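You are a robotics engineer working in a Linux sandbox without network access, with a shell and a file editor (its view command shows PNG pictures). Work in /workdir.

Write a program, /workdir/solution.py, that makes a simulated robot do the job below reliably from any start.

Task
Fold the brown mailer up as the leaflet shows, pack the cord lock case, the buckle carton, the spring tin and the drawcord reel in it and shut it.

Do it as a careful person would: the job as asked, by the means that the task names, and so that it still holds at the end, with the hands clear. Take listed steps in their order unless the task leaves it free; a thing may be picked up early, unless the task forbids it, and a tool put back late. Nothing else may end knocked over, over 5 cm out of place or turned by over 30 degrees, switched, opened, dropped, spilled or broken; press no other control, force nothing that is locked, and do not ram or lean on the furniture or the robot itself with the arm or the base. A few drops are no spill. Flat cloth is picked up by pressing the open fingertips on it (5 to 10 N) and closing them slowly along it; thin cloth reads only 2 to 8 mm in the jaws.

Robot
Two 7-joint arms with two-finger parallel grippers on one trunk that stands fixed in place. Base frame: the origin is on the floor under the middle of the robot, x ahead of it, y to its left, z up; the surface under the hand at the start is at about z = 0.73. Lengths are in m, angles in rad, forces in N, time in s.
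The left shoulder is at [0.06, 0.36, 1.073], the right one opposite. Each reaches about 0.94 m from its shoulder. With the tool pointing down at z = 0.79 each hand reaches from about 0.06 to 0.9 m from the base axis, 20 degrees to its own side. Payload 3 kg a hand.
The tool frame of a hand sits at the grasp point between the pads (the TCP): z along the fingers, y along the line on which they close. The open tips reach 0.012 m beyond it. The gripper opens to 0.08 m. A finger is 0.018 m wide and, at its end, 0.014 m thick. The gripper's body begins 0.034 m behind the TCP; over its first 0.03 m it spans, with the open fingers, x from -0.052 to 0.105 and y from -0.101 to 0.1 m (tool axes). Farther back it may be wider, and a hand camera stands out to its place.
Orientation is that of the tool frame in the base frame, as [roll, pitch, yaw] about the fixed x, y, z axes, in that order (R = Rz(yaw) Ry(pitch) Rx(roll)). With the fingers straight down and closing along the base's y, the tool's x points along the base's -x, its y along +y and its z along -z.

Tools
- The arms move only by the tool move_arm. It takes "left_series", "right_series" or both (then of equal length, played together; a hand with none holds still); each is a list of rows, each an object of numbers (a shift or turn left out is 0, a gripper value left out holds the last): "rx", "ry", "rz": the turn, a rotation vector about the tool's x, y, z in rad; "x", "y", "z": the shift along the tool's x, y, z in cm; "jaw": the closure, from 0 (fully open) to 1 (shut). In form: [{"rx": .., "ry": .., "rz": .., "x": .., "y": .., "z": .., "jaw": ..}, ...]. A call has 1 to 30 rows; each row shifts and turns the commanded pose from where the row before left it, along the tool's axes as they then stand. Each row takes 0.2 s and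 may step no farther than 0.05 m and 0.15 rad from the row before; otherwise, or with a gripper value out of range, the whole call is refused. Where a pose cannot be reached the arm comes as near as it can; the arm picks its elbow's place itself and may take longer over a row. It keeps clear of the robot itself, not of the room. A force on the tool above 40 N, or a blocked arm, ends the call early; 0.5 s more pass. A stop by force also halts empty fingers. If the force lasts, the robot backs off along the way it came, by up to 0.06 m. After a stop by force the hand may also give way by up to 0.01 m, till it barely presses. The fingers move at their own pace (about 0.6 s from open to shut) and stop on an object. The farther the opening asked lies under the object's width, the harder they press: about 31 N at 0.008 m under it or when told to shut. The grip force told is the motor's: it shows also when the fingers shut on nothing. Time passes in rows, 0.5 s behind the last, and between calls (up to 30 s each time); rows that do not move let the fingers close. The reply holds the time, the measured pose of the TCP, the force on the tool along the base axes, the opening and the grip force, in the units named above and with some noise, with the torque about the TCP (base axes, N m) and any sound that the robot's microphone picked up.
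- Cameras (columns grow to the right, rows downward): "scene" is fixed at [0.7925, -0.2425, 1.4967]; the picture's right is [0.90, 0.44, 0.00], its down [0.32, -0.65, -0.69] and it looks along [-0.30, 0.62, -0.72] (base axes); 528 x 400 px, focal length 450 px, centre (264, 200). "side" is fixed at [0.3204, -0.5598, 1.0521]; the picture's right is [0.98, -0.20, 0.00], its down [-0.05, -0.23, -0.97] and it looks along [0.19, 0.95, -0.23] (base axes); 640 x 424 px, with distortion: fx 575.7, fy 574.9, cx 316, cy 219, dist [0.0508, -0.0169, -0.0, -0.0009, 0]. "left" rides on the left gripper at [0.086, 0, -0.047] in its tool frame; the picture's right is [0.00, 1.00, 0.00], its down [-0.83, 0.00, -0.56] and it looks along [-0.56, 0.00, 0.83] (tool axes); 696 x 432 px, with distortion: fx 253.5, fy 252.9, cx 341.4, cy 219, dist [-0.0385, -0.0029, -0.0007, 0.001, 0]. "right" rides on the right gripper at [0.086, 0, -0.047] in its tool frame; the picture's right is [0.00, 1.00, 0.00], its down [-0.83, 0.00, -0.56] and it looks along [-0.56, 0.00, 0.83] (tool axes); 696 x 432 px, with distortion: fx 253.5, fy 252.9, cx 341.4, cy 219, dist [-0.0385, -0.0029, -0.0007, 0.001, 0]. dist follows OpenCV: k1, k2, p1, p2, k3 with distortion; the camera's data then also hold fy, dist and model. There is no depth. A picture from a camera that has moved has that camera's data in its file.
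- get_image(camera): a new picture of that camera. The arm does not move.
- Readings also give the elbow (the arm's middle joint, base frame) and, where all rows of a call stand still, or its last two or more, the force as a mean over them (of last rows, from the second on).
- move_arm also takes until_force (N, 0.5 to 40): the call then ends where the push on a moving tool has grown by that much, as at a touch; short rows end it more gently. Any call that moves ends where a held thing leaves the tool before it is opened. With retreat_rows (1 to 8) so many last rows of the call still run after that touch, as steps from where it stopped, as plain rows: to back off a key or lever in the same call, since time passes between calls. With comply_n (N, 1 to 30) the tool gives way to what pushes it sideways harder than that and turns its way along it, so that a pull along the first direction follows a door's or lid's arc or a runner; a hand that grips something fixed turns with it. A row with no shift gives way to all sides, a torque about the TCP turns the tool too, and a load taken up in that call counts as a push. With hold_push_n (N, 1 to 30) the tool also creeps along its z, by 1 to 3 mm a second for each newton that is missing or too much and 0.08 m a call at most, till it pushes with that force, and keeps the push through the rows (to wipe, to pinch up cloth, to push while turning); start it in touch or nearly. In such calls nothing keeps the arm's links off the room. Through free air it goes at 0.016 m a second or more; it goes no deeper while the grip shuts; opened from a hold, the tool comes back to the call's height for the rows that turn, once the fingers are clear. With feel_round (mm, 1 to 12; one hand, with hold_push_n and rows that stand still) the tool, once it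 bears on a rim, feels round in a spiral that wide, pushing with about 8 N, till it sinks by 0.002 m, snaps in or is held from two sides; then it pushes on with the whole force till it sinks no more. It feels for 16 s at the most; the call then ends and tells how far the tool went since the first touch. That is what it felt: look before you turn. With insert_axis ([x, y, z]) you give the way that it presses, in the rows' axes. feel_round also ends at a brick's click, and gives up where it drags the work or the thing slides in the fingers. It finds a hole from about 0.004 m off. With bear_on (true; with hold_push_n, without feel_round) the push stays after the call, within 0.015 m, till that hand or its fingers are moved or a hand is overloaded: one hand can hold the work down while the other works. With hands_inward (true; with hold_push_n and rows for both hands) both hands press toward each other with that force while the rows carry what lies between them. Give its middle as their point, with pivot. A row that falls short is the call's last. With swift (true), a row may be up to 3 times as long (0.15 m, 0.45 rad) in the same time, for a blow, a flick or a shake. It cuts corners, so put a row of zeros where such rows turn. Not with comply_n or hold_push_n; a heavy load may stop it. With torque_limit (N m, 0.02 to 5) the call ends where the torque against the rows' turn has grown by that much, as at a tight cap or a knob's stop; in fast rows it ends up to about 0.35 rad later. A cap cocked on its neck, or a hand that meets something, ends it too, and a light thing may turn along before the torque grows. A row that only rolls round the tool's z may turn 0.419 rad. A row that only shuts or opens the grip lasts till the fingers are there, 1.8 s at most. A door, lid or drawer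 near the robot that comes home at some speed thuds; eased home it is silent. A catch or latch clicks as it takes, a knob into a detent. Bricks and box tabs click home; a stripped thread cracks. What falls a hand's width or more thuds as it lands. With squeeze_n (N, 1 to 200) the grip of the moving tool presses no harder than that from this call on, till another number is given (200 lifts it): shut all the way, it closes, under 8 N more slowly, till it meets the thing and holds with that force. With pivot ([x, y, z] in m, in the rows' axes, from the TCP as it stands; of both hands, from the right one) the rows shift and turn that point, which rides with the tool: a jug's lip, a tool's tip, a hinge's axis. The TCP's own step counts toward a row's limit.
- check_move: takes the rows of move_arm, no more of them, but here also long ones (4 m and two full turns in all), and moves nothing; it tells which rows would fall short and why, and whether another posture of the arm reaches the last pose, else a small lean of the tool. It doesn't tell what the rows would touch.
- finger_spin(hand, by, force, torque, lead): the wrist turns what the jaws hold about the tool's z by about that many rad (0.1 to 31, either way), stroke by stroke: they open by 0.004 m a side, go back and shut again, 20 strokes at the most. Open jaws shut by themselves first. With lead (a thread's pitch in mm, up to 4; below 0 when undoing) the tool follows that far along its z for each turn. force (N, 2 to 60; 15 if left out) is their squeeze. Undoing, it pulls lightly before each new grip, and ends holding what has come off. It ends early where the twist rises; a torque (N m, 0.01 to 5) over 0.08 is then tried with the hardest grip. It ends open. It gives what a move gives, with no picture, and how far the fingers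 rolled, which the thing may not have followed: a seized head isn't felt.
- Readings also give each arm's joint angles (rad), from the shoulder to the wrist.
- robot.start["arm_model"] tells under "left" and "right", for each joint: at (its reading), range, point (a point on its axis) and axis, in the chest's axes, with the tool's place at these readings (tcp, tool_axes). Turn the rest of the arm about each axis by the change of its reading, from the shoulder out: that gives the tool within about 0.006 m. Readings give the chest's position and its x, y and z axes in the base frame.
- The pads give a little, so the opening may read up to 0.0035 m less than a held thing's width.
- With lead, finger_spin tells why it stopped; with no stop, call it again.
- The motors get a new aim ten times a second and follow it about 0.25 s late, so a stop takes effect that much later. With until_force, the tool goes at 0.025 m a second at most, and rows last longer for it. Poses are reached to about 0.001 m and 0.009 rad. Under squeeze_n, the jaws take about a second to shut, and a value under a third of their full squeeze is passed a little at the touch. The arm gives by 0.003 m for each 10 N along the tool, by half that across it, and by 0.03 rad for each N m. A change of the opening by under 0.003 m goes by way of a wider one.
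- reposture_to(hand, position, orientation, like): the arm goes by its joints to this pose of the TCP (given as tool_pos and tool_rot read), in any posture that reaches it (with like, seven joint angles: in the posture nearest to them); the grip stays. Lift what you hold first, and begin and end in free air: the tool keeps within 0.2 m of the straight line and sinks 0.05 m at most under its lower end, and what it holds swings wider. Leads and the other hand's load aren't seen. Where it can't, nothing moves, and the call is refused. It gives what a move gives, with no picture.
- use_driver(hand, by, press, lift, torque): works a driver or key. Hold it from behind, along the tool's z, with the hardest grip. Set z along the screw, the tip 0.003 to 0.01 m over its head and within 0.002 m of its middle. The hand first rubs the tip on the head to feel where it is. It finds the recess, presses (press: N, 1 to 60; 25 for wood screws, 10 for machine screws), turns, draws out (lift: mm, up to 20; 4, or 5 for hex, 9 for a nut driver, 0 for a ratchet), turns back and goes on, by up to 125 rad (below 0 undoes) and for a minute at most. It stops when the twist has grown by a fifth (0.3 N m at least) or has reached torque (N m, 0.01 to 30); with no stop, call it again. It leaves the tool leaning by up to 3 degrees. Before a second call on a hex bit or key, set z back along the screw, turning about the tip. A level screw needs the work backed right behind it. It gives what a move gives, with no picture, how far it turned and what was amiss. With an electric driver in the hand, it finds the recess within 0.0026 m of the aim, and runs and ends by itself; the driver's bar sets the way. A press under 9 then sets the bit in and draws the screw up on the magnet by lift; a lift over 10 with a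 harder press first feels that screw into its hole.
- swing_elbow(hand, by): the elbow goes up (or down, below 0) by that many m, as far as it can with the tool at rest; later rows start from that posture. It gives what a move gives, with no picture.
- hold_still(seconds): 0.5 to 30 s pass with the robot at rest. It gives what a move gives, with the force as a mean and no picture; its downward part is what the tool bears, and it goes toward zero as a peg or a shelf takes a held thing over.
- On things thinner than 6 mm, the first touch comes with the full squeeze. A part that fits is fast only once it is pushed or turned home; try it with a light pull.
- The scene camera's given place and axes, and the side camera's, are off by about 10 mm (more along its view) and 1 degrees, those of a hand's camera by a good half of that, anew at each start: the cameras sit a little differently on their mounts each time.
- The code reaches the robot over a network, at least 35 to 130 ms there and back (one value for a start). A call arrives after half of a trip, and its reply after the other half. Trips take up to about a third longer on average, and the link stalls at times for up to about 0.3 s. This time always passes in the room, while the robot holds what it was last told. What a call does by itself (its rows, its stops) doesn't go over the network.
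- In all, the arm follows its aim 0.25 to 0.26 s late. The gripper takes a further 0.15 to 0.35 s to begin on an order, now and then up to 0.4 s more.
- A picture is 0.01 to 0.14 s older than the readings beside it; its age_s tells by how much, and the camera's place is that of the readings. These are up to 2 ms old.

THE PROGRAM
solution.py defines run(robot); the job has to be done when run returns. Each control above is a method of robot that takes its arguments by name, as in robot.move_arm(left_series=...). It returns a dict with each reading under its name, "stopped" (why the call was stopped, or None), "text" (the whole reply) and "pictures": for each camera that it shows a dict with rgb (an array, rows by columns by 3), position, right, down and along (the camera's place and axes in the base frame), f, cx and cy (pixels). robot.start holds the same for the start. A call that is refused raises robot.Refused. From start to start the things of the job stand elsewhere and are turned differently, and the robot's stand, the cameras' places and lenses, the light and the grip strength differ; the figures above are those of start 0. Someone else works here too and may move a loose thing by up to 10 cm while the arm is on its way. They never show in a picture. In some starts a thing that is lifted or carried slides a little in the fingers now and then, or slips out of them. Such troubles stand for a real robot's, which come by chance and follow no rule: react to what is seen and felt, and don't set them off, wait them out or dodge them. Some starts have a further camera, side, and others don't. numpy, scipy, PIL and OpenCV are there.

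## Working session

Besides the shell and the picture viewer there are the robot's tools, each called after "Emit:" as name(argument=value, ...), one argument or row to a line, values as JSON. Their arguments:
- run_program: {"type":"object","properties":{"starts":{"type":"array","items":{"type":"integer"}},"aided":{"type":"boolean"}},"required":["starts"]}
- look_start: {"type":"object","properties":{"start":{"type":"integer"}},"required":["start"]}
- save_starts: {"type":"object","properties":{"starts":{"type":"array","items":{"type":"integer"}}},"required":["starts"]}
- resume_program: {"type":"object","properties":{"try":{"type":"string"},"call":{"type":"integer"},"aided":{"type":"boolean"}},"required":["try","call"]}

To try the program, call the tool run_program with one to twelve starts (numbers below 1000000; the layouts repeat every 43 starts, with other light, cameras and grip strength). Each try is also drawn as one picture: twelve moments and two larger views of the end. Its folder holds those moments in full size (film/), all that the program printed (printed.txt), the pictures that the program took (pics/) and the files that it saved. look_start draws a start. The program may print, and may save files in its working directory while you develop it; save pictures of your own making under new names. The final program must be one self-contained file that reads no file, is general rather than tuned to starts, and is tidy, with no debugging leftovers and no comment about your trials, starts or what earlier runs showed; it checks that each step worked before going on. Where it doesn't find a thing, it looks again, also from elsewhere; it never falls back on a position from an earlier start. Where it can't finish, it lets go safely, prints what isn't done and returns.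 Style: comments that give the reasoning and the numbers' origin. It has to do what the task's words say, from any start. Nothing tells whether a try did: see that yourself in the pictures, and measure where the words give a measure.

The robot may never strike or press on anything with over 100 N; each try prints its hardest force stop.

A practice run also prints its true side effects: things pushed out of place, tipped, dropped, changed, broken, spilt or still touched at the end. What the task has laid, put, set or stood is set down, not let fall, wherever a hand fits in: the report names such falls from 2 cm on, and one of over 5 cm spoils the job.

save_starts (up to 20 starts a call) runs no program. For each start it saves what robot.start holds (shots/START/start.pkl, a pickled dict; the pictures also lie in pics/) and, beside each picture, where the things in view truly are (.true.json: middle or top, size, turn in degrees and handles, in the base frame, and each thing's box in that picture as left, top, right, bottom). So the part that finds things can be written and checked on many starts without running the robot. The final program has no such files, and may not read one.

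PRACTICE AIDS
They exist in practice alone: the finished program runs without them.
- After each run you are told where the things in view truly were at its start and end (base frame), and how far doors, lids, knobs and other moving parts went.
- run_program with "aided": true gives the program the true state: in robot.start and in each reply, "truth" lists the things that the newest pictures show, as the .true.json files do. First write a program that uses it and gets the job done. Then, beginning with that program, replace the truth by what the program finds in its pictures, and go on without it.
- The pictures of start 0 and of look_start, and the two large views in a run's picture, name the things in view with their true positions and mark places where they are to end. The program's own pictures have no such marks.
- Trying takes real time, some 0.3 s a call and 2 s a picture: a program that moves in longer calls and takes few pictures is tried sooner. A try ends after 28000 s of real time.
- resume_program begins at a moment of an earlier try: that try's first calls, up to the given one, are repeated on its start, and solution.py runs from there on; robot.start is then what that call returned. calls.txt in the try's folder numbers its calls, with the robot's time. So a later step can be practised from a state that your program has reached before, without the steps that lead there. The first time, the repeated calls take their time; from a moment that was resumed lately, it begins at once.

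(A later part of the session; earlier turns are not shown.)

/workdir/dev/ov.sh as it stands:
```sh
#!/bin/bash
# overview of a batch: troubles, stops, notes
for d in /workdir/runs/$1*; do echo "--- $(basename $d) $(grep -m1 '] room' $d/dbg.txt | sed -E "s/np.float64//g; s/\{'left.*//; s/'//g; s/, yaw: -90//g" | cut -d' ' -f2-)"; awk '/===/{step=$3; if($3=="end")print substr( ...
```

Emit:
run_program(
  starts=[6,13,2,16,17,19,21],
  aided=true,
)

```text
start 6: the program ran to its end; ended at 786 s after 396 calls; force stops 4, the hardest at 44 N; side effects: none; picture: runs/063_start6/film.png
truly, at the start (base frame, m): brown mailer middle [0.447, 0.231, 0.731], turned -178.0 degrees; cord lock case middle [0.598, 0.425, 0.741], turned -151.0 degrees; brown mailer inside top [0.447, 0.227, 0.733], turned -178.0 degrees; buckle carton middle [0.493, 0.552, 0.74], turned 103.0 degrees; spring tin middle [0.407, 0.43, 0.74], turned -126.0 degrees; drawcord reel middle [0.317, 0.469, 0.74], turned 81.0 degrees; brown mailer left lid wing middle [0.557, 0.067, 0.731], turned to 0.0 degrees (shut 90.0, open 0.0); brown mailer lid middle [0.454, 0.064, 0.731], turned to -0.0 degrees (shut 90.0, open 0.0); brown mailer back wall middle [0.451, 0.146, 0.731], turned to -0.0 degrees (shut 90.0, open 0.0); brown mailer left back ear middle [0.565, 0.153, 0.731], turned to 0.0 degrees (shut 90.0, open 0.0); brown mailer tuck flap middle [0.457, -0.015, 0.731], turned to -0.0 degrees (shut 90.0, open 0.0); brown mailer left outer wall middle [0.57, 0.236, 0.731], turned to -0.0 degrees (shut 90.0, open 0.0); brown mailer right lid wing middle [0.351, 0.059, 0.731], turned to 0.0 degrees (shut 90.0, open 0.0); brown mailer left wall top middle [0.602, 0.237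, 0.731], turned to 0.0 degrees (shut 90.0, open 0.0); brown mailer right back ear middle [0.336, 0.143, 0.731], turned to 0.0 degrees (shut 90.0, open 0.0); brown mailer left inner wall middle [0.634, 0.239, 0.731], turned to 0.0 degrees (shut 90.0, open 0.0)
truly, at the end (base frame, m): brown mailer middle [0.48, 0.13, 0.731], turned -87.0 degrees; cord lock case middle [0.508, 0.153, 0.744], turned -87.0 degrees; brown mailer inside top [0.484, 0.13, 0.733], turned -87.0 degrees; buckle carton middle [0.461, 0.09, 0.743], turned -87.0 degrees; spring tin middle [0.508, 0.086, 0.743], turned -121.0 degrees; drawcord reel middle [0.454, 0.161, 0.743], turned 54.0 degrees; brown mailer right wall top middle [0.485, 0.04, 0.79], turned to 85.7 degrees (shut 90.0, open 0.0); brown mailer left wall top middle [0.475, 0.22, 0.79], turned to 88.7 degrees (shut 90.0, open 0.0); brown mailer left lid wing middle [0.48, 0.21, 0.767], turned to 94.7 degrees (shut 90.0, open 0.0); brown mailer right lid wing middle [0.489, 0.05, 0.768], turned to 96.5 degrees (shut 90.0, open 0.0); brown mailer left outer wall middle [0.475, 0.223, 0.761], turned to 89.5 degrees (shut 90.0, open 0.0); brown mailer right outer wall middle [0.485, 0.036, 0.761], turned to 89.5 degrees (shut 90.0, open 0.0); brown mailer right inner wall middle [0.485, 0.043, 0.762], turned to 93.6 degrees (shut 90.0, open 0.0); brown mailer left back ear middle [0.508, 0.221, 0.76], turned to 89.5 degrees (shut 90.0, open 0.0); brown mailer left inner wall middle [0.476, 0.216, 0.761], turned to 90.6 degrees (shut 90.0, open 0.0); brown mailer right front ear middle [0.454, 0.038, 0.759], turned to 89.5 degrees (shut 90.0, open 0.0)
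truly, parts that move: brown mailer left lid wing turns from 90 (shut) to 0 (open) degrees: 0 at the start, -1.5 to 172 on the way, 94.7 at the end; brown mailer lid turns from 90 (shut) to 0 (open) degrees: -0 at the start, -0.8 to 93.9 on the way, 93.9 at the end; brown mailer back wall turns from 90 (shut) to 0 (open) degrees: -0 at the start, -0.1 to 91.3 on the way, 86.9 at the end; brown mailer left back ear turns from 90 (shut) to 0 (open) degrees: 0 at the start, 0 to 147 on the way, 89.5 at the end; brown mailer tuck flap turns from 90 (shut) to 0 (open) degrees: -0 at the start, -2.2 to 101.8 on the way, 85.2 at the end; brown mailer left outer wall turns from 90 (shut) to 0 (open) degrees: -0 at the start, -0 to 90.5 on the way, 89.5 at the end; brown mailer right lid wing turns from 90 (shut) to 0 (open) degrees: 0 at the start, -2 to 172 on the way, 96.5 at the end; brown mailer left wall top turns from 90 (shut) to 0 (open) degrees: 0 at the start, 0 to 90.9 on the way, 88.7 at the end
[396] === end t=785 real 1502 lW=95 L=94? B=87? lbe=90 T=85?

start 13: the program ran to its end; ended at 740 s after 361 calls; force stops 1, the hardest at 41 N; side effects: none; picture: runs/063_start13/film.png
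truly, at the start (base frame, m): brown mailer middle [0.483, 0.067, 0.731], turned -59.0 degrees; cord lock case middle [0.648, 0.37, 0.741], turned 87.0 degrees; brown mailer inside top [0.486, 0.069, 0.733], turned -59.0 degrees; buckle carton middle [0.767, 0.368, 0.74], turned -1.0 degrees; spring tin middle [0.507, 0.355, 0.74], turned -108.0 degrees; drawcord reel middle [0.461, 0.42, 0.74], turned -178.0 degrees; brown mailer right outer wall middle [0.545, -0.039, 0.731], turned to -0.0 degrees (shut 90.0, open 0.0); brown mailer right wall top middle [0.562, -0.067, 0.731], turned to 0.0 degrees (shut 90.0, open 0.0); brown mailer right inner wall middle [0.578, -0.094, 0.731], turned to 0.0 degrees (shut 90.0, open 0.0); brown mailer right back ear middle [0.613, 0.011, 0.731], turned to 0.0 degrees (shut 90.0, open 0.0); brown mailer right front ear middle [0.47, -0.074, 0.731], turned to -0.0 degrees (shut 90.0, open 0.0); brown mailer back wall middle [0.555, 0.11, 0.731], turned to -0.0 degrees (shut 90.0, open 0.0); brown mailer front wall middle [0.41, 0.023, 0.731], turned to 0.0 degrees (shut 90.0, open 0.0); brown mailer right lid wing middle [0.68, 0.064, 0.731], turned to 0.0 degrees (shut 90.0, open 0.0); liner ring middle [0.525, -0.265, 0.75], turned -90.0 degrees; brown mailer lid middle [0.626, 0.152, 0.731], turned to -0.0 degrees (shut 90.0, open 0.0)
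truly, at the end (base frame, m): brown mailer middle [0.491, 0.033, 0.731], turned -88.0 degrees; cord lock case middle [0.519, 0.055, 0.744], turned 92.0 degrees; brown mailer inside top [0.495, 0.033, 0.733], turned -88.0 degrees; buckle carton middle [0.472, -0.008, 0.743], turned 93.0 degrees; spring tin middle [0.521, -0.011, 0.743], turned -97.0 degrees; drawcord reel middle [0.464, 0.065, 0.743], turned -145.0 degrees; brown mailer left wall top middle [0.487, 0.123, 0.79], turned to 90.3 degrees (shut 90.0, open 0.0); brown mailer right wall top middle [0.495, -0.057, 0.789], turned to 93.4 degrees (shut 90.0, open 0.0); brown mailer left lid wing middle [0.491, 0.113, 0.767], turned to 95.4 degrees (shut 90.0, open 0.0); brown mailer left outer wall middle [0.487, 0.126, 0.761], turned to 89.5 degrees (shut 90.0, open 0.0); brown mailer right lid wing middle [0.498, -0.047, 0.767], turned to 94.2 degrees (shut 90.0, open 0.0); brown mailer right outer wall middle [0.495, -0.061, 0.761], turned to 89.5 degrees (shut 90.0, open 0.0); brown mailer left inner wall middle [0.487, 0.119, 0.761], turned to 88.9 degrees (shut 90.0, open 0.0); brown mailer right front ear middle [0.463, -0.059, 0.76], turned to 89.5 degrees (shut 90.0, open 0.0); brown mailer right inner wall middle [0.495, -0.053, 0.761], turned to 85.9 degrees (shut 90.0, open 0.0); brown mailer left back ear middle [0.519, 0.124, 0.76], turned to 89.5 degrees (shut 90.0, open 0.0)
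truly, parts that move: brown mailer right outer wall turns from 90 (shut) to 0 (open) degrees: -0 at the start, -0 to 93.5 on the way, 89.5 at the end; brown mailer right wall top turns from 90 (shut) to 0 (open) degrees: 0 at the start, -0.4 to 99.1 on the way, 93.4 at the end; brown mailer right inner wall turns from 90 (shut) to 0 (open) degrees: 0 at the start, 0 to 109.8 on the way, 85.9 at the end; brown mailer right back ear turns from 90 (shut) to 0 (open) degrees: 0 at the start, 0 to 143.3 on the way, 89.5 at the end; brown mailer right front ear turns from 90 (shut) to 0 (open) degrees: -0 at the start, -0 to 97.7 on the way, 89.5 at the end; brown mailer back wall turns from 90 (shut) to 0 (open) degrees: -0 at the start, -0.1 to 91.3 on the way, 87.5 at the end; brown mailer front wall turns from 90 (shut) to 0 (open) degrees: 0 at the start, 0 to 125 on the way, 89.1 at the end; brown mailer right lid wing turns from 90 (shut) to 0 (open) degrees: 0 at the start, -0.7 to 172 on the way, 94.2 at the end
[361] === end t=740 real 1472 rO=90 rP=93 rI=86 rbe=90? rfe=

start 2: the program ran to its end; ended at 863 s after 425 calls; force stops 3, the hardest at 44 N; side effects: none; picture: runs/063_start2/film.png
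truly, at the start (base frame, m): brown mailer middle [0.51, 0.026, 0.731], turned -126.0 degrees; cord lock case middle [0.656, 0.269, 0.741], turned 107.0 degrees; brown mailer inside top [0.513, 0.023, 0.733], turned -126.0 degrees; buckle carton middle [0.695, 0.405, 0.74], turned 92.0 degrees; spring tin middle [0.697, 0.487, 0.74], turned -139.0 degrees; drawcord reel middle [0.482, 0.315, 0.74], turned 57.0 degrees; brown mailer right outer wall middle [0.438, -0.073, 0.731], turned to -0.0 degrees (shut 90.0, open 0.0); brown mailer right back ear middle [0.51, -0.116, 0.731], turned to 0.0 degrees (shut 90.0, open 0.0); brown mailer right wall top middle [0.419, -0.099, 0.731], turned to 0.0 degrees (shut 90.0, open 0.0); brown mailer back wall middle [0.578, -0.024, 0.731], turned to -0.0 degrees (shut 90.0, open 0.0); brown mailer right front ear middle [0.375, -0.018, 0.731], turned to -0.0 degrees (shut 90.0, open 0.0); brown mailer right inner wall middle [0.4, -0.125, 0.731], turned to 0.0 degrees (shut 90.0, open 0.0); brown mailer front wall middle [0.442, 0.075, 0.731], turned to 0.0 degrees (shut 90.0, open 0.0); brown mailer right lid wing middle [0.585, -0.157, 0.731], turned to 0.0 degrees (shut 90.0, open 0.0); brown mailer lid middle [0.645, -0.073, 0.731], turned to -0.0 degrees (shut 90.0, open 0.0); brown mailer left outer wall middle [0.582, 0.125, 0.731], turned to -0.0 degrees (shut 90.0, open 0.0)
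truly, at the end (base frame, m): brown mailer middle [0.481, 0.033, 0.731], turned -88.0 degrees; cord lock case middle [0.508, 0.058, 0.744], turned 92.0 degrees; brown mailer inside top [0.485, 0.033, 0.733], turned -88.0 degrees; buckle carton middle [0.46, -0.009, 0.743], turned 92.0 degrees; spring tin middle [0.51, -0.009, 0.743], turned -89.0 degrees; drawcord reel middle [0.454, 0.066, 0.743], turned 119.0 degrees; brown mailer left wall top middle [0.478, 0.123, 0.79], turned to 89.6 degrees (shut 90.0, open 0.0); brown mailer right wall top middle [0.484, -0.057, 0.79], turned to 82.2 degrees (shut 90.0, open 0.0); brown mailer left lid wing middle [0.485, 0.113, 0.766], turned to 95.8 degrees (shut 90.0, open 0.0); brown mailer left outer wall middle [0.478, 0.127, 0.761], turned to 89.5 degrees (shut 90.0, open 0.0); brown mailer right lid wing middle [0.491, -0.047, 0.766], turned to 93.3 degrees (shut 90.0, open 0.0); brown mailer right outer wall middle [0.485, -0.06, 0.761], turned to 89.5 degrees (shut 90.0, open 0.0); brown mailer left back ear middle [0.512, 0.124, 0.761], turned to 89.4 degrees (shut 90.0, open 0.0); brown mailer right inner wall middle [0.484, -0.053, 0.762], turned to 97.0 degrees (shut 90.0, open 0.0); brown mailer left inner wall middle [0.478, 0.12, 0.761], turned to 89.7 degrees (shut 90.0, open 0.0); brown mailer right front ear middle [0.453, -0.058, 0.759], turned to 89.5 degrees (shut 90.0, open 0.0)
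truly, parts that move: brown mailer right outer wall turns from 90 (shut) to 0 (open) degrees: -0 at the start, -0.2 to 92.2 on the way, 89.5 at the end; brown mailer right back ear turns from 90 (shut) to 0 (open) degrees: 0 at the start, 0 to 153.8 on the way, 89.5 at the end; brown mailer right wall top turns from 90 (shut) to 0 (open) degrees: 0 at the start, -0.5 to 96.7 on the way, 82.2 at the end; brown mailer back wall turns from 90 (shut) to 0 (open) degrees: -0 at the start, -0 to 91.3 on the way, 84.7 at the end; brown mailer right front ear turns from 90 (shut) to 0 (open) degrees: -0 at the start, -0 to 94.8 on the way, 89.5 at the end; brown mailer right inner wall turns from 90 (shut) to 0 (open) degrees: 0 at the start, 0 to 110.8 on the way, 97 at the end; brown mailer front wall turns from 90 (shut) to 0 (open) degrees: 0 at the start, 0 to 123.9 on the way, 89.3 at the end; brown mailer right lid wing turns from 90 (shut) to 0 (open) degrees: 0 at the start, -0.8 to 172 on the way, 93.3 at the end
[425] === end t=863 real 1653 rO=90 rbe=90? rP=82 B=85? rfe=

start 16: the program ran to its end; ended at 610 s after 288 calls; force stops 7, the hardest at 51 N; side effects: none; picture: runs/063_start16/film.png
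truly, at the start (base frame, m): brown mailer middle [0.457, 0.111, 0.731], turned 151.0 degrees; cord lock case middle [0.507, 0.41, 0.741], turned 21.0 degrees; brown mailer inside top [0.455, 0.107, 0.733], turned 151.0 degrees; buckle carton middle [0.689, 0.282, 0.74], turned -110.0 degrees; spring tin middle [0.518, 0.323, 0.74], turned 32.0 degrees; drawcord reel middle [0.599, 0.362, 0.74], turned -98.0 degrees; brown mailer back wall middle [0.416, 0.037, 0.731], turned to -0.0 degrees (shut 90.0, open 0.0); brown mailer left outer wall middle [0.564, 0.051, 0.731], turned to -0.0 degrees (shut 90.0, open 0.0); brown mailer left back ear middle [0.516, -0.018, 0.731], turned to 0.0 degrees (shut 90.0, open 0.0); brown mailer right front ear middle [0.398, 0.239, 0.731], turned to -0.0 degrees (shut 90.0, open 0.0); brown mailer left wall top middle [0.592, 0.035, 0.731], turned to 0.0 degrees (shut 90.0, open 0.0); brown mailer front wall middle [0.498, 0.184, 0.731], turned to 0.0 degrees (shut 90.0, open 0.0); brown mailer left front ear middle [0.598, 0.127, 0.731], turned to -0.0 degrees (shut 90.0, open 0.0); brown mailer lid middle [0.375, -0.036, 0.731], turned to -0.0 degrees (shut 90.0, open 0.0); brown mailer left inner wall middle [0.62, 0.019, 0.731], turned to 0.0 degrees (shut 90.0, open 0.0); brown mailer left lid wing middle [0.465, -0.087, 0.731], turned to 0.0 degrees (shut 90.0, open 0.0)
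truly, at the end (base frame, m): brown mailer middle [0.48, 0.022, 0.731], turned -89.0 degrees; cord lock case middle [0.507, 0.41, 0.741], turned 21.0 degrees; brown mailer inside top [0.484, 0.022, 0.733], turned -89.0 degrees; buckle carton middle [0.689, 0.282, 0.74], turned -110.0 degrees; spring tin middle [0.518, 0.323, 0.74], turned 32.0 degrees; drawcord reel middle [0.599, 0.362, 0.74], turned -98.0 degrees; brown mailer tuck flap middle [0.55, 0.023, 0.922], turned to 0.5 degrees (shut 90.0, open 0.0); brown mailer right lid wing middle [0.548, -0.081, 0.844], turned to -1.2 degrees (shut 90.0, open 0.0); brown mailer left lid wing middle [0.544, 0.126, 0.844], turned to -0.6 degrees (shut 90.0, open 0.0); brown mailer left inner wall middle [0.478, 0.146, 0.81], turned to 1.2 degrees (shut 90.0, open 0.0); brown mailer lid middle [0.546, 0.023, 0.843], turned to 2.8 degrees (shut 90.0, open 0.0); brown mailer right wall top middle [0.482, -0.069, 0.79], turned to 83.6 degrees (shut 90.0, open 0.0); brown mailer left wall top middle [0.478, 0.152, 0.779], turned to 49.7 degrees (shut 90.0, open 0.0); brown mailer right front ear middle [0.451, -0.069, 0.759], turned to 89.5 degrees (shut 90.0, open 0.0); brown mailer right inner wall middle [0.482, -0.065, 0.762], turned to 95.7 degrees (shut 90.0, open 0.0); brown mailer right outer wall middle [0.482, -0.072, 0.761], turned to 89.5 degrees (shut 90.0, open 0.0)
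truly, parts that move: brown mailer back wall turns from 90 (shut) to 0 (open) degrees: -0 at the start, -0 to 83.9 on the way, 83.6 at the end; brown mailer left outer wall turns from 90 (shut) to 0 (open) degrees: -0 at the start, -0 to 90.5 on the way, 49.9 at the end; brown mailer left back ear turns from 90 (shut) to 0 (open) degrees: 0 at the start, 0 to 146.1 on the way, 81.4 at the end; brown mailer right front ear turns from 90 (shut) to 0 (open) degrees: -0 at the start, -0 to 93.5 on the way, 89.5 at the end; brown mailer left wall top turns from 90 (shut) to 0 (open) degrees: 0 at the start, 0 to 87.4 on the way, 49.7 at the end; brown mailer front wall turns from 90 (shut) to 0 (open) degrees: 0 at the start, 0 to 124.7 on the way, 89.4 at the end; brown mailer left front ear turns from 90 (shut) to 0 (open) degrees: -0 at the start, -0 to 90.1 on the way, 86 at the end; brown mailer lid turns from 90 (shut) to 0 (open) degrees: -0 at the start, -0 to 10 on the way, 2.8 at the end
[288] === end t=610 real 1300 B=84? lO=50? lbe=81? rfe=90 lP

start 17: the program ran to its end; ended at 155 s after 71 calls; force stops 1, the hardest at 40 N; side effects: none; picture: runs/063_start17/film.png
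truly, at the start (base frame, m): brown mailer middle [0.532, 0.079, 0.731], turned -78.0 degrees; cord lock case middle [0.432, 0.371, 0.741], turned -41.0 degrees; brown mailer inside top [0.536, 0.079, 0.733], turned -78.0 degrees; buckle carton middle [0.791, 0.434, 0.74], turned 77.0 degrees; spring tin middle [0.58, 0.374, 0.74], turned -37.0 degrees; drawcord reel middle [0.639, 0.307, 0.74], turned 178.0 degrees; brown mailer front wall middle [0.449, 0.062, 0.731], turned to 0.0 degrees (shut 90.0, open 0.0); brown mailer right front ear middle [0.473, -0.05, 0.731], turned to -0.0 degrees (shut 90.0, open 0.0); brown mailer right outer wall middle [0.556, -0.042, 0.731], turned to -0.0 degrees (shut 90.0, open 0.0); brown mailer right wall top middle [0.563, -0.073, 0.731], turned to 0.0 degrees (shut 90.0, open 0.0); brown mailer back wall middle [0.615, 0.095, 0.731], turned to -0.0 degrees (shut 90.0, open 0.0); brown mailer left front ear middle [0.427, 0.174, 0.731], turned to -0.0 degrees (shut 90.0, open 0.0); brown mailer right back ear middle [0.636, -0.017, 0.731], turned to 0.0 degrees (shut 90.0, open 0.0); brown mailer right inner wall middle [0.569, -0.104, 0.731], turned to 0.0 degrees (shut 90.0, open 0.0); brown mailer left outer wall middle [0.507, 0.199, 0.731], turned to -0.0 degrees (shut 90.0, open 0.0); brown mailer left wall top middle [0.501, 0.23, 0.731], turned to 0.0 degrees (shut 90.0, open 0.0)
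truly, at the end (base frame, m): brown mailer middle [0.544, 0.078, 0.732], turned -79.0 degrees; cord lock case middle [0.432, 0.371, 0.741], turned -41.0 degrees; brown mailer inside top [0.548, 0.079, 0.733], turned -79.0 degrees; buckle carton middle [0.791, 0.434, 0.74], turned 77.0 degrees; spring tin middle [0.58, 0.374, 0.74], turned -37.0 degrees; drawcord reel middle [0.639, 0.307, 0.74], turned 178.0 degrees; brown mailer front wall middle [0.468, 0.064, 0.749], turned to 38.7 degrees (shut 90.0, open 0.0); brown mailer back wall middle [0.628, 0.094, 0.732], turned to -0.0 degrees (shut 90.0, open 0.0); brown mailer left front ear middle [0.447, 0.176, 0.749], turned to 0.0 degrees (shut 90.0, open 0.0); brown mailer left back ear middle [0.605, 0.206, 0.732], turned to 0.2 degrees (shut 90.0, open 0.0); brown mailer lid middle [0.709, 0.109, 0.732], turned to 0.0 degrees (shut 90.0, open 0.0); brown mailer left outer wall middle [0.522, 0.198, 0.732], turned to 0.0 degrees (shut 90.0, open 0.0); brown mailer left lid wing middle [0.691, 0.211, 0.732], turned to 0.2 degrees (shut 90.0, open 0.0); brown mailer right front ear middle [0.49, -0.049, 0.749], turned to 0.0 degrees (shut 90.0, open 0.0); brown mailer left wall top middle [0.516, 0.23, 0.732], turned to 0.0 degrees (shut 90.0, open 0.0); brown mailer right back ear middle [0.647, -0.019, 0.732], turned to 0.1 degrees (shut 90.0, open 0.0)
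truly, parts that move: brown mailer front wall turns from 90 (shut) to 0 (open) degrees: 0 at the start, 0 to 39 on the way, 38.7 at the end; brown mailer right front ear turns from 90 (shut) to 0 (open) degrees: -0 at the start, -0 to -0 on the way, 0 at the end; brown mailer right outer wall turns from 90 (shut) to 0 (open) degrees: -0 at the start, -0 to -0 on the way, -0 at the end; brown mailer right wall top turns from 90 (shut) to 0 (open) degrees: 0 at the start, 0 to 0 on the way, 0 at the end; brown mailer back wall turns from 90 (shut) to 0 (open) degrees: -0 at the start, -0 to -0 on the way, -0 at the end; brown mailer left front ear turns from 90 (shut) to 0 (open) degrees: -0 at the start, -0 to -0 on the way, 0 at the end; brown mailer right back ear turns from 90 (shut) to 0 (open) degrees: 0 at the start, 0 to 0.1 on the way, 0.1 at the end; brown mailer right inner wall turns from 90 (shut) to 0 (open) degrees: 0 at the start, 0 to 0 on the way, 0 at the end
[71] === end t=155 real 244 F=39 M(0,2,2) y0 t0

start 19: the program ran to its end; ended at 815 s after 406 calls; force stops 2, the hardest at 45 N; side effects: none; picture: runs/063_start19/film.png
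truly, at the start (base frame, m): brown mailer middle [0.561, 0.145, 0.731], turned -144.0 degrees; cord lock case middle [0.465, 0.301, 0.741], turned 65.0 degrees; brown mailer inside top [0.563, 0.142, 0.733], turned -144.0 degrees; buckle carton middle [0.482, 0.435, 0.74], turned -161.0 degrees; spring tin middle [0.508, 0.574, 0.74], turned 131.0 degrees; drawcord reel middle [0.777, 0.516, 0.74], turned -62.0 degrees; brown mailer back wall middle [0.61, 0.076, 0.731], turned to -0.0 degrees (shut 90.0, open 0.0); brown mailer lid middle [0.659, 0.009, 0.731], turned to -0.0 degrees (shut 90.0, open 0.0); brown mailer right lid wing middle [0.575, -0.052, 0.731], turned to 0.0 degrees (shut 90.0, open 0.0); brown mailer right back ear middle [0.517, 0.011, 0.731], turned to 0.0 degrees (shut 90.0, open 0.0); brown mailer tuck flap middle [0.705, -0.055, 0.731], turned to -0.0 degrees (shut 90.0, open 0.0); brown mailer left lid wing middle [0.743, 0.069, 0.731], turned to 0.0 degrees (shut 90.0, open 0.0); brown mailer left back ear middle [0.702, 0.144, 0.731], turned to 0.0 degrees (shut 90.0, open 0.0); brown mailer right outer wall middle [0.461, 0.074, 0.731], turned to -0.0 degrees (shut 90.0, open 0.0); brown mailer right wall top middle [0.435, 0.055, 0.731], turned to 0.0 degrees (shut 90.0, open 0.0); brown mailer left outer wall middle [0.661, 0.217, 0.731], turned to -0.0 degrees (shut 90.0, open 0.0)
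truly, at the end (base frame, m): brown mailer middle [0.478, 0.141, 0.731], turned -90.0 degrees; cord lock case middle [0.507, 0.162, 0.744], turned 90.0 degrees; brown mailer inside top [0.482, 0.141, 0.733], turned -90.0 degrees; buckle carton middle [0.455, 0.1, 0.743], turned 89.0 degrees; spring tin middle [0.505, 0.094, 0.743], turned 46.0 degrees; drawcord reel middle [0.456, 0.175, 0.743], turned -2.0 degrees; brown mailer left wall top middle [0.479, 0.231, 0.789], turned to 93.3 degrees (shut 90.0, open 0.0); brown mailer right wall top middle [0.478, 0.05, 0.79], turned to 84.5 degrees (shut 90.0, open 0.0); brown mailer left lid wing middle [0.483, 0.22, 0.767], turned to 97.7 degrees (shut 90.0, open 0.0); brown mailer left outer wall middle [0.479, 0.234, 0.761], turned to 89.5 degrees (shut 90.0, open 0.0); brown mailer left inner wall middle [0.479, 0.227, 0.761], turned to 86.0 degrees (shut 90.0, open 0.0); brown mailer left back ear middle [0.511, 0.23, 0.76], turned to 89.5 degrees (shut 90.0, open 0.0); brown mailer left front ear middle [0.448, 0.231, 0.759], turned to 89.5 degrees (shut 90.0, open 0.0); brown mailer right lid wing middle [0.482, 0.06, 0.767], turned to 94.5 degrees (shut 90.0, open 0.0); brown mailer right outer wall middle [0.478, 0.047, 0.761], turned to 89.5 degrees (shut 90.0, open 0.0); brown mailer right inner wall middle [0.478, 0.054, 0.762], turned to 94.7 degrees (shut 90.0, open 0.0)
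truly, parts that move: brown mailer back wall turns from 90 (shut) to 0 (open) degrees: -0 at the start, -0.1 to 91.3 on the way, 87.5 at the end; brown mailer lid turns from 90 (shut) to 0 (open) degrees: -0 at the start, -0 to 94.2 on the way, 94.2 at the end; brown mailer right lid wing turns from 90 (shut) to 0 (open) degrees: 0 at the start, -0.4 to 172 on the way, 94.5 at the end; brown mailer right back ear turns from 90 (shut) to 0 (open) degrees: 0 at the start, 0 to 146 on the way, 89.5 at the end; brown mailer tuck flap turns from 90 (shut) to 0 (open) degrees: -0 at the start, -2.6 to 100.9 on the way, 84.9 at the end; brown mailer left lid wing turns from 90 (shut) to 0 (open) degrees: 0 at the start, -0.6 to 172 on the way, 97.7 at the end; brown mailer left back ear turns from 90 (shut) to 0 (open) degrees: 0 at the start, 0 to 145.6 on the way, 89.5 at the end; brown mailer right outer wall turns from 90 (shut) to 0 (open) degrees: -0 at the start, -0.1 to 92.5 on the way, 89.5 at the end
[406] === end t=815 real 1530 B=88? L=94? rW=94 rbe=90? T=85

start 21: the program ran to its end; ended at 802 s after 382 calls; force stops 2, the hardest at 43 N; side effects: none; picture: runs/063_start21/film.png
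truly, at the start (base frame, m): brown mailer middle [0.497, 0.201, 0.731], turned -149.0 degrees; cord lock case middle [0.688, 0.492, 0.741], turned -38.0 degrees; brown mailer inside top [0.499, 0.198, 0.733], turned -149.0 degrees; buckle carton middle [0.588, 0.514, 0.74], turned 35.0 degrees; spring tin middle [0.555, 0.43, 0.74], turned -42.0 degrees; drawcord reel middle [0.384, 0.467, 0.74], turned 173.0 degrees; brown mailer right lid wing middle [0.494, 0.004, 0.731], turned to 0.0 degrees (shut 90.0, open 0.0); brown mailer right back ear middle [0.441, 0.072, 0.731], turned to 0.0 degrees (shut 90.0, open 0.0); brown mailer back wall middle [0.54, 0.129, 0.731], turned to -0.0 degrees (shut 90.0, open 0.0); brown mailer lid middle [0.582, 0.057, 0.731], turned to -0.0 degrees (shut 90.0, open 0.0); brown mailer right outer wall middle [0.391, 0.139, 0.731], turned to -0.0 degrees (shut 90.0, open 0.0); brown mailer right wall top middle [0.364, 0.122, 0.731], turned to 0.0 degrees (shut 90.0, open 0.0); brown mailer tuck flap middle [0.623, -0.011, 0.731], turned to -0.0 degrees (shut 90.0, open 0.0); brown mailer right inner wall middle [0.336, 0.106, 0.731], turned to 0.0 degrees (shut 90.0, open 0.0); brown mailer left lid wing middle [0.671, 0.11, 0.731], turned to 0.0 degrees (shut 90.0, open 0.0); brown mailer left front ear middle [0.552, 0.331, 0.731], turned to -0.0 degrees (shut 90.0, open 0.0)
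truly, at the end (base frame, m): brown mailer middle [0.481, 0.075, 0.731], turned -89.0 degrees; cord lock case middle [0.509, 0.097, 0.744], turned -89.0 degrees; brown mailer inside top [0.485, 0.075, 0.733], turned -89.0 degrees; buckle carton middle [0.46, 0.035, 0.743], turned -89.0 degrees; spring tin middle [0.509, 0.031, 0.743], turned 26.0 degrees; drawcord reel middle [0.456, 0.107, 0.743], turned 117.0 degrees; brown mailer right wall top middle [0.483, -0.015, 0.79], turned to 83.5 degrees (shut 90.0, open 0.0); brown mailer left wall top middle [0.479, 0.165, 0.79], turned to 87.7 degrees (shut 90.0, open 0.0); brown mailer right lid wing middle [0.484, -0.005, 0.767], turned to 94.2 degrees (shut 90.0, open 0.0); brown mailer right outer wall middle [0.483, -0.019, 0.761], turned to 89.5 degrees (shut 90.0, open 0.0); brown mailer right inner wall middle [0.483, -0.011, 0.762], turned to 95.8 degrees (shut 90.0, open 0.0); brown mailer left lid wing middle [0.48, 0.155, 0.767], turned to 94.5 degrees (shut 90.0, open 0.0); brown mailer left outer wall middle [0.479, 0.168, 0.761], turned to 89.5 degrees (shut 90.0, open 0.0); brown mailer right front ear middle [0.451, -0.016, 0.759], turned to 89.5 degrees (shut 90.0, open 0.0); brown mailer right back ear middle [0.514, -0.015, 0.759], turned to 89.5 degrees (shut 90.0, open 0.0); brown mailer left inner wall middle [0.479, 0.161, 0.761], turned to 91.6 degrees (shut 90.0, open 0.0)
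truly, parts that move: brown mailer right lid wing turns from 90 (shut) to 0 (open) degrees: 0 at the start, -1.1 to 172 on the way, 94.2 at the end; brown mailer right back ear turns from 90 (shut) to 0 (open) degrees: 0 at the start, 0 to 139.1 on the way, 89.5 at the end; brown mailer back wall turns from 90 (shut) to 0 (open) degrees: -0 at the start, -0.1 to 91.3 on the way, 90.2 at the end; brown mailer lid turns from 90 (shut) to 0 (open) degrees: -0 at the start, -1.4 to 91.2 on the way, 91.2 at the end; brown mailer right outer wall turns from 90 (shut) to 0 (open) degrees: -0 at the start, -0.1 to 92.7 on the way, 89.5 at the end; brown mailer right wall top turns from 90 (shut) to 0 (open) degrees: 0 at the start, -0.4 to 98.2 on the way, 83.5 at the end; brown mailer tuck flap turns from 90 (shut) to 0 (open) degrees: -0 at the start, -2.8 to 108.7 on the way, 88.3 at the end; brown mailer right inner wall turns from 90 (shut) to 0 (open) degrees: 0 at the start, 0 to 103.6 on the way, 95.8 at the end
[382] === end t=801 real 1473 rW=94 rbe=90 B=90? L=91? rO=90
```

```bash
cd /workdir; dev/ov.sh 063
```

```text
--- 063_start13 room 356.0 552.0 854.0 {x: 420, y: 32.0} {x: 491.0, y: 32.0} 
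  7: [187] STOP stopped in row 1 (right hand): the held thing left the tool
  8: [218] STOP stopped in row 3 (left hand): the force on the tool passed its limit at 41 N 
[361] === end t=740 real 1472 rO=90 rP=93 rI=86 rbe=90? rfe=90 B=88? F=89? rW=94 L=94? lbe=90 lO=90 lW=95 lP=90 lI=89 lfe=90? T=85? M(0,-1,1) y-0 t0
--- 063_start16 room 254.0 550.0 730.0 {x: (395.0), y: 30.0} {x: 490, y: 30.0} 
  4: [71] STOP stopped in row 2 (right hand): the force on the tool passed its limit at 40 N 
  8: [221] STOP stopped in row 7 (left hand): the force on the tool passed its limit at 49 N 
  8: [222] NOTE ['right hand out of reach, approached as far as the arm can: row 1 (row 1: the arm would meet the other arm; short by 0.004 m and
  8: [223] STOP stopped in row 5 (left hand): the force on the tool passed its limit at 51 N 
  8: [225] STOP stopped in row 6 (left hand): the force on the tool passed its limit at 42 N 
  8: rolling in the left wall: stopped in row 6 (left hand): the force on the tool passed its limit at 42 N 
  8: [227] NOTE ['left hand out of reach, approached as far as the arm can: row 1 (row 1: the arm would meet the other arm; short by 0.026 m and 
  8: [254] STOP stopped in row 6 (left hand): the force on the tool passed its limit at 42 N 
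  8: [256] STOP stopped in row 6 (left hand): the force on the tool passed its limit at 45 N 
  8: [258] STOP stopped in row 7 (left hand): the force on the tool passed its limit at 49 N 
  8: rolling in the left wall: stopped in row 7 (left hand): the force on the tool passed its limit at 49 N 
  8: [260] NOTE ['left hand out of reach, approached as far as the arm can: row 1 (row 1: the arm would meet the other arm; short by 0.022 m and 
  8: [261] NOTE ['left hand out of reach, approached as far as the arm can: row 1 (row 1: the arm would meet the other arm; short by 0.018 m and 
  8: rolling in the left wall: the left elbow would meet the wall
  8: Not done: rolling in the left wall
[288] === end t=610 real 1300 B=84? lO=50? lbe=81? rfe=90 lP=50 F=89? lfe=86? L=3 rI=96 rP=84 rO=90 rbe=89? M(-14,-7,1) y-1 t0
--- 063_start17 room 354.0 550.0 800.0 {x: 420, y: 30.0} {x: 490, y: 30.0} 
  2: [31] STOP stopped in row 18 (right hand): the force on the tool passed its limit at 40 N 
  2: raising the front wall: the left hand fell short
  2: raising the front wall: the mailer does not look as it should
  2: raising the front wall: the mailer does not look as it should
  2: Not done: raising the front wall
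[71] === end t=155 real 244 F=39 M(0,2,2) y0 t0
--- 063_start19 room 354.0 652.0 846.0 {x: 420, y: 132.0} {x: 490, y: 132.0} 
  6: [151] STOP stopped in row 21 (right hand): the force on the tool passed its limit at 40 N 
  7: [208] STOP stopped in row 1 (right hand): the held thing left the tool
  8: [246] STOP stopped in row 2 (left hand): the force on the tool passed its limit at 45 N 
  9: [271] STOP stopped in row 1 (left hand): the held thing left the tool
  9: packing the spring tin: stopped in row 1 (left hand): the held thing left the tool
  14: [355] STOP stopped in row 2 (left hand): the held thing left the tool
[406] === end t=815 real 1530 B=88? L=94? rW=94 rbe=90? T=85? lW=98 lbe=90 rO=90 rP=84 lO=90 F=89? rfe=90? lfe=90 rI=95 lP=93 lI=86 M(-0,-1,1) y0 t0
--- 063_start2 room 356.0 552.0 836.0 {x: 420, y: 32.0} {x: 491.0, y: 32.0} 
  2: raising the front wall: the front stands at 11 degrees
  8: [273] STOP stopped in row 2 (left hand): the force on the tool passed its limit at 44 N 
  8: [284] STOP stopped in row 3 (left hand): the force on the tool passed its limit at 40 N 
  8: [292] STOP stopped in row 1 (left hand): the force on the tool passed its limit at 40 N 
[425] === end t=863 real 1653 rO=90 rbe=90? rP=82 B=85? rfe=90 rI=97 F=89? rW=93 L=97? lO=90 lfe=90? lP=90 lbe=89 lI=90 lW=96 T=82? M(1,-1,1) y-0 t0
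--- 063_start21 room 306.0 600.0 758.0 {x: 420, y: 80.0} {x: 490, y: 80.0} 
  4: [72] STOP stopped in row 2 (right hand): the force on the tool passed its limit at 40 N 
  7: [187] STOP stopped in row 1 (right hand): the held thing left the tool
  8: [218] STOP stopped in row 3 (left hand): the force on the tool passed its limit at 43 N 
  12: [284] STOP stopped in row 9 (left hand): the held thing left the tool
  12: packing the drawcord reel: stopped in row 9 (left hand): the held thing left the tool
  14: bending the left wing: the left wing stands at 72 degrees
[382] === end t=801 real 1473 rW=94 rbe=90 B=90? L=91? rO=90 rP=84 T=88? rI=96 lW=94 lfe=90? F=89? lO=90 lbe=90? lP=88 rfe=90 lI=92 M(-1,-1,1) y-1 t0
--- 063_start6 room 256.0 650.0 738.0 {x: (401.0), y: 130.0} {x: 490, y: 130.0} 
  2: raising the front wall: the mailer does not look as it should
  7: [221] STOP stopped in row 1 (right hand): the held thing left the tool
  8: [247] STOP stopped in row 6 (left hand): the force on the tool passed its limit at 44 N 
  8: [249] STOP stopped in row 4 (left hand): the force on the tool passed its limit at 43 N 
  8: [252] STOP stopped in row 5 (left hand): the held thing left the tool
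  8: [255] STOP stopped in row 2 (left hand): the force on the tool passed its limit at 40 N 
  8: [259] STOP stopped in row 1 (left hand): the force on the tool passed its limit at 40 N 
[396] === end t=785 real 1502 lW=95 L=94? B=87? lbe=90 T=85? lO=90 rW=96 lP=89 rbe=90? lI=91 F=90? rO=90 rP=86 rfe=90 lfe=90? rI=94 M(-1,-2,1) y-0 t0
```

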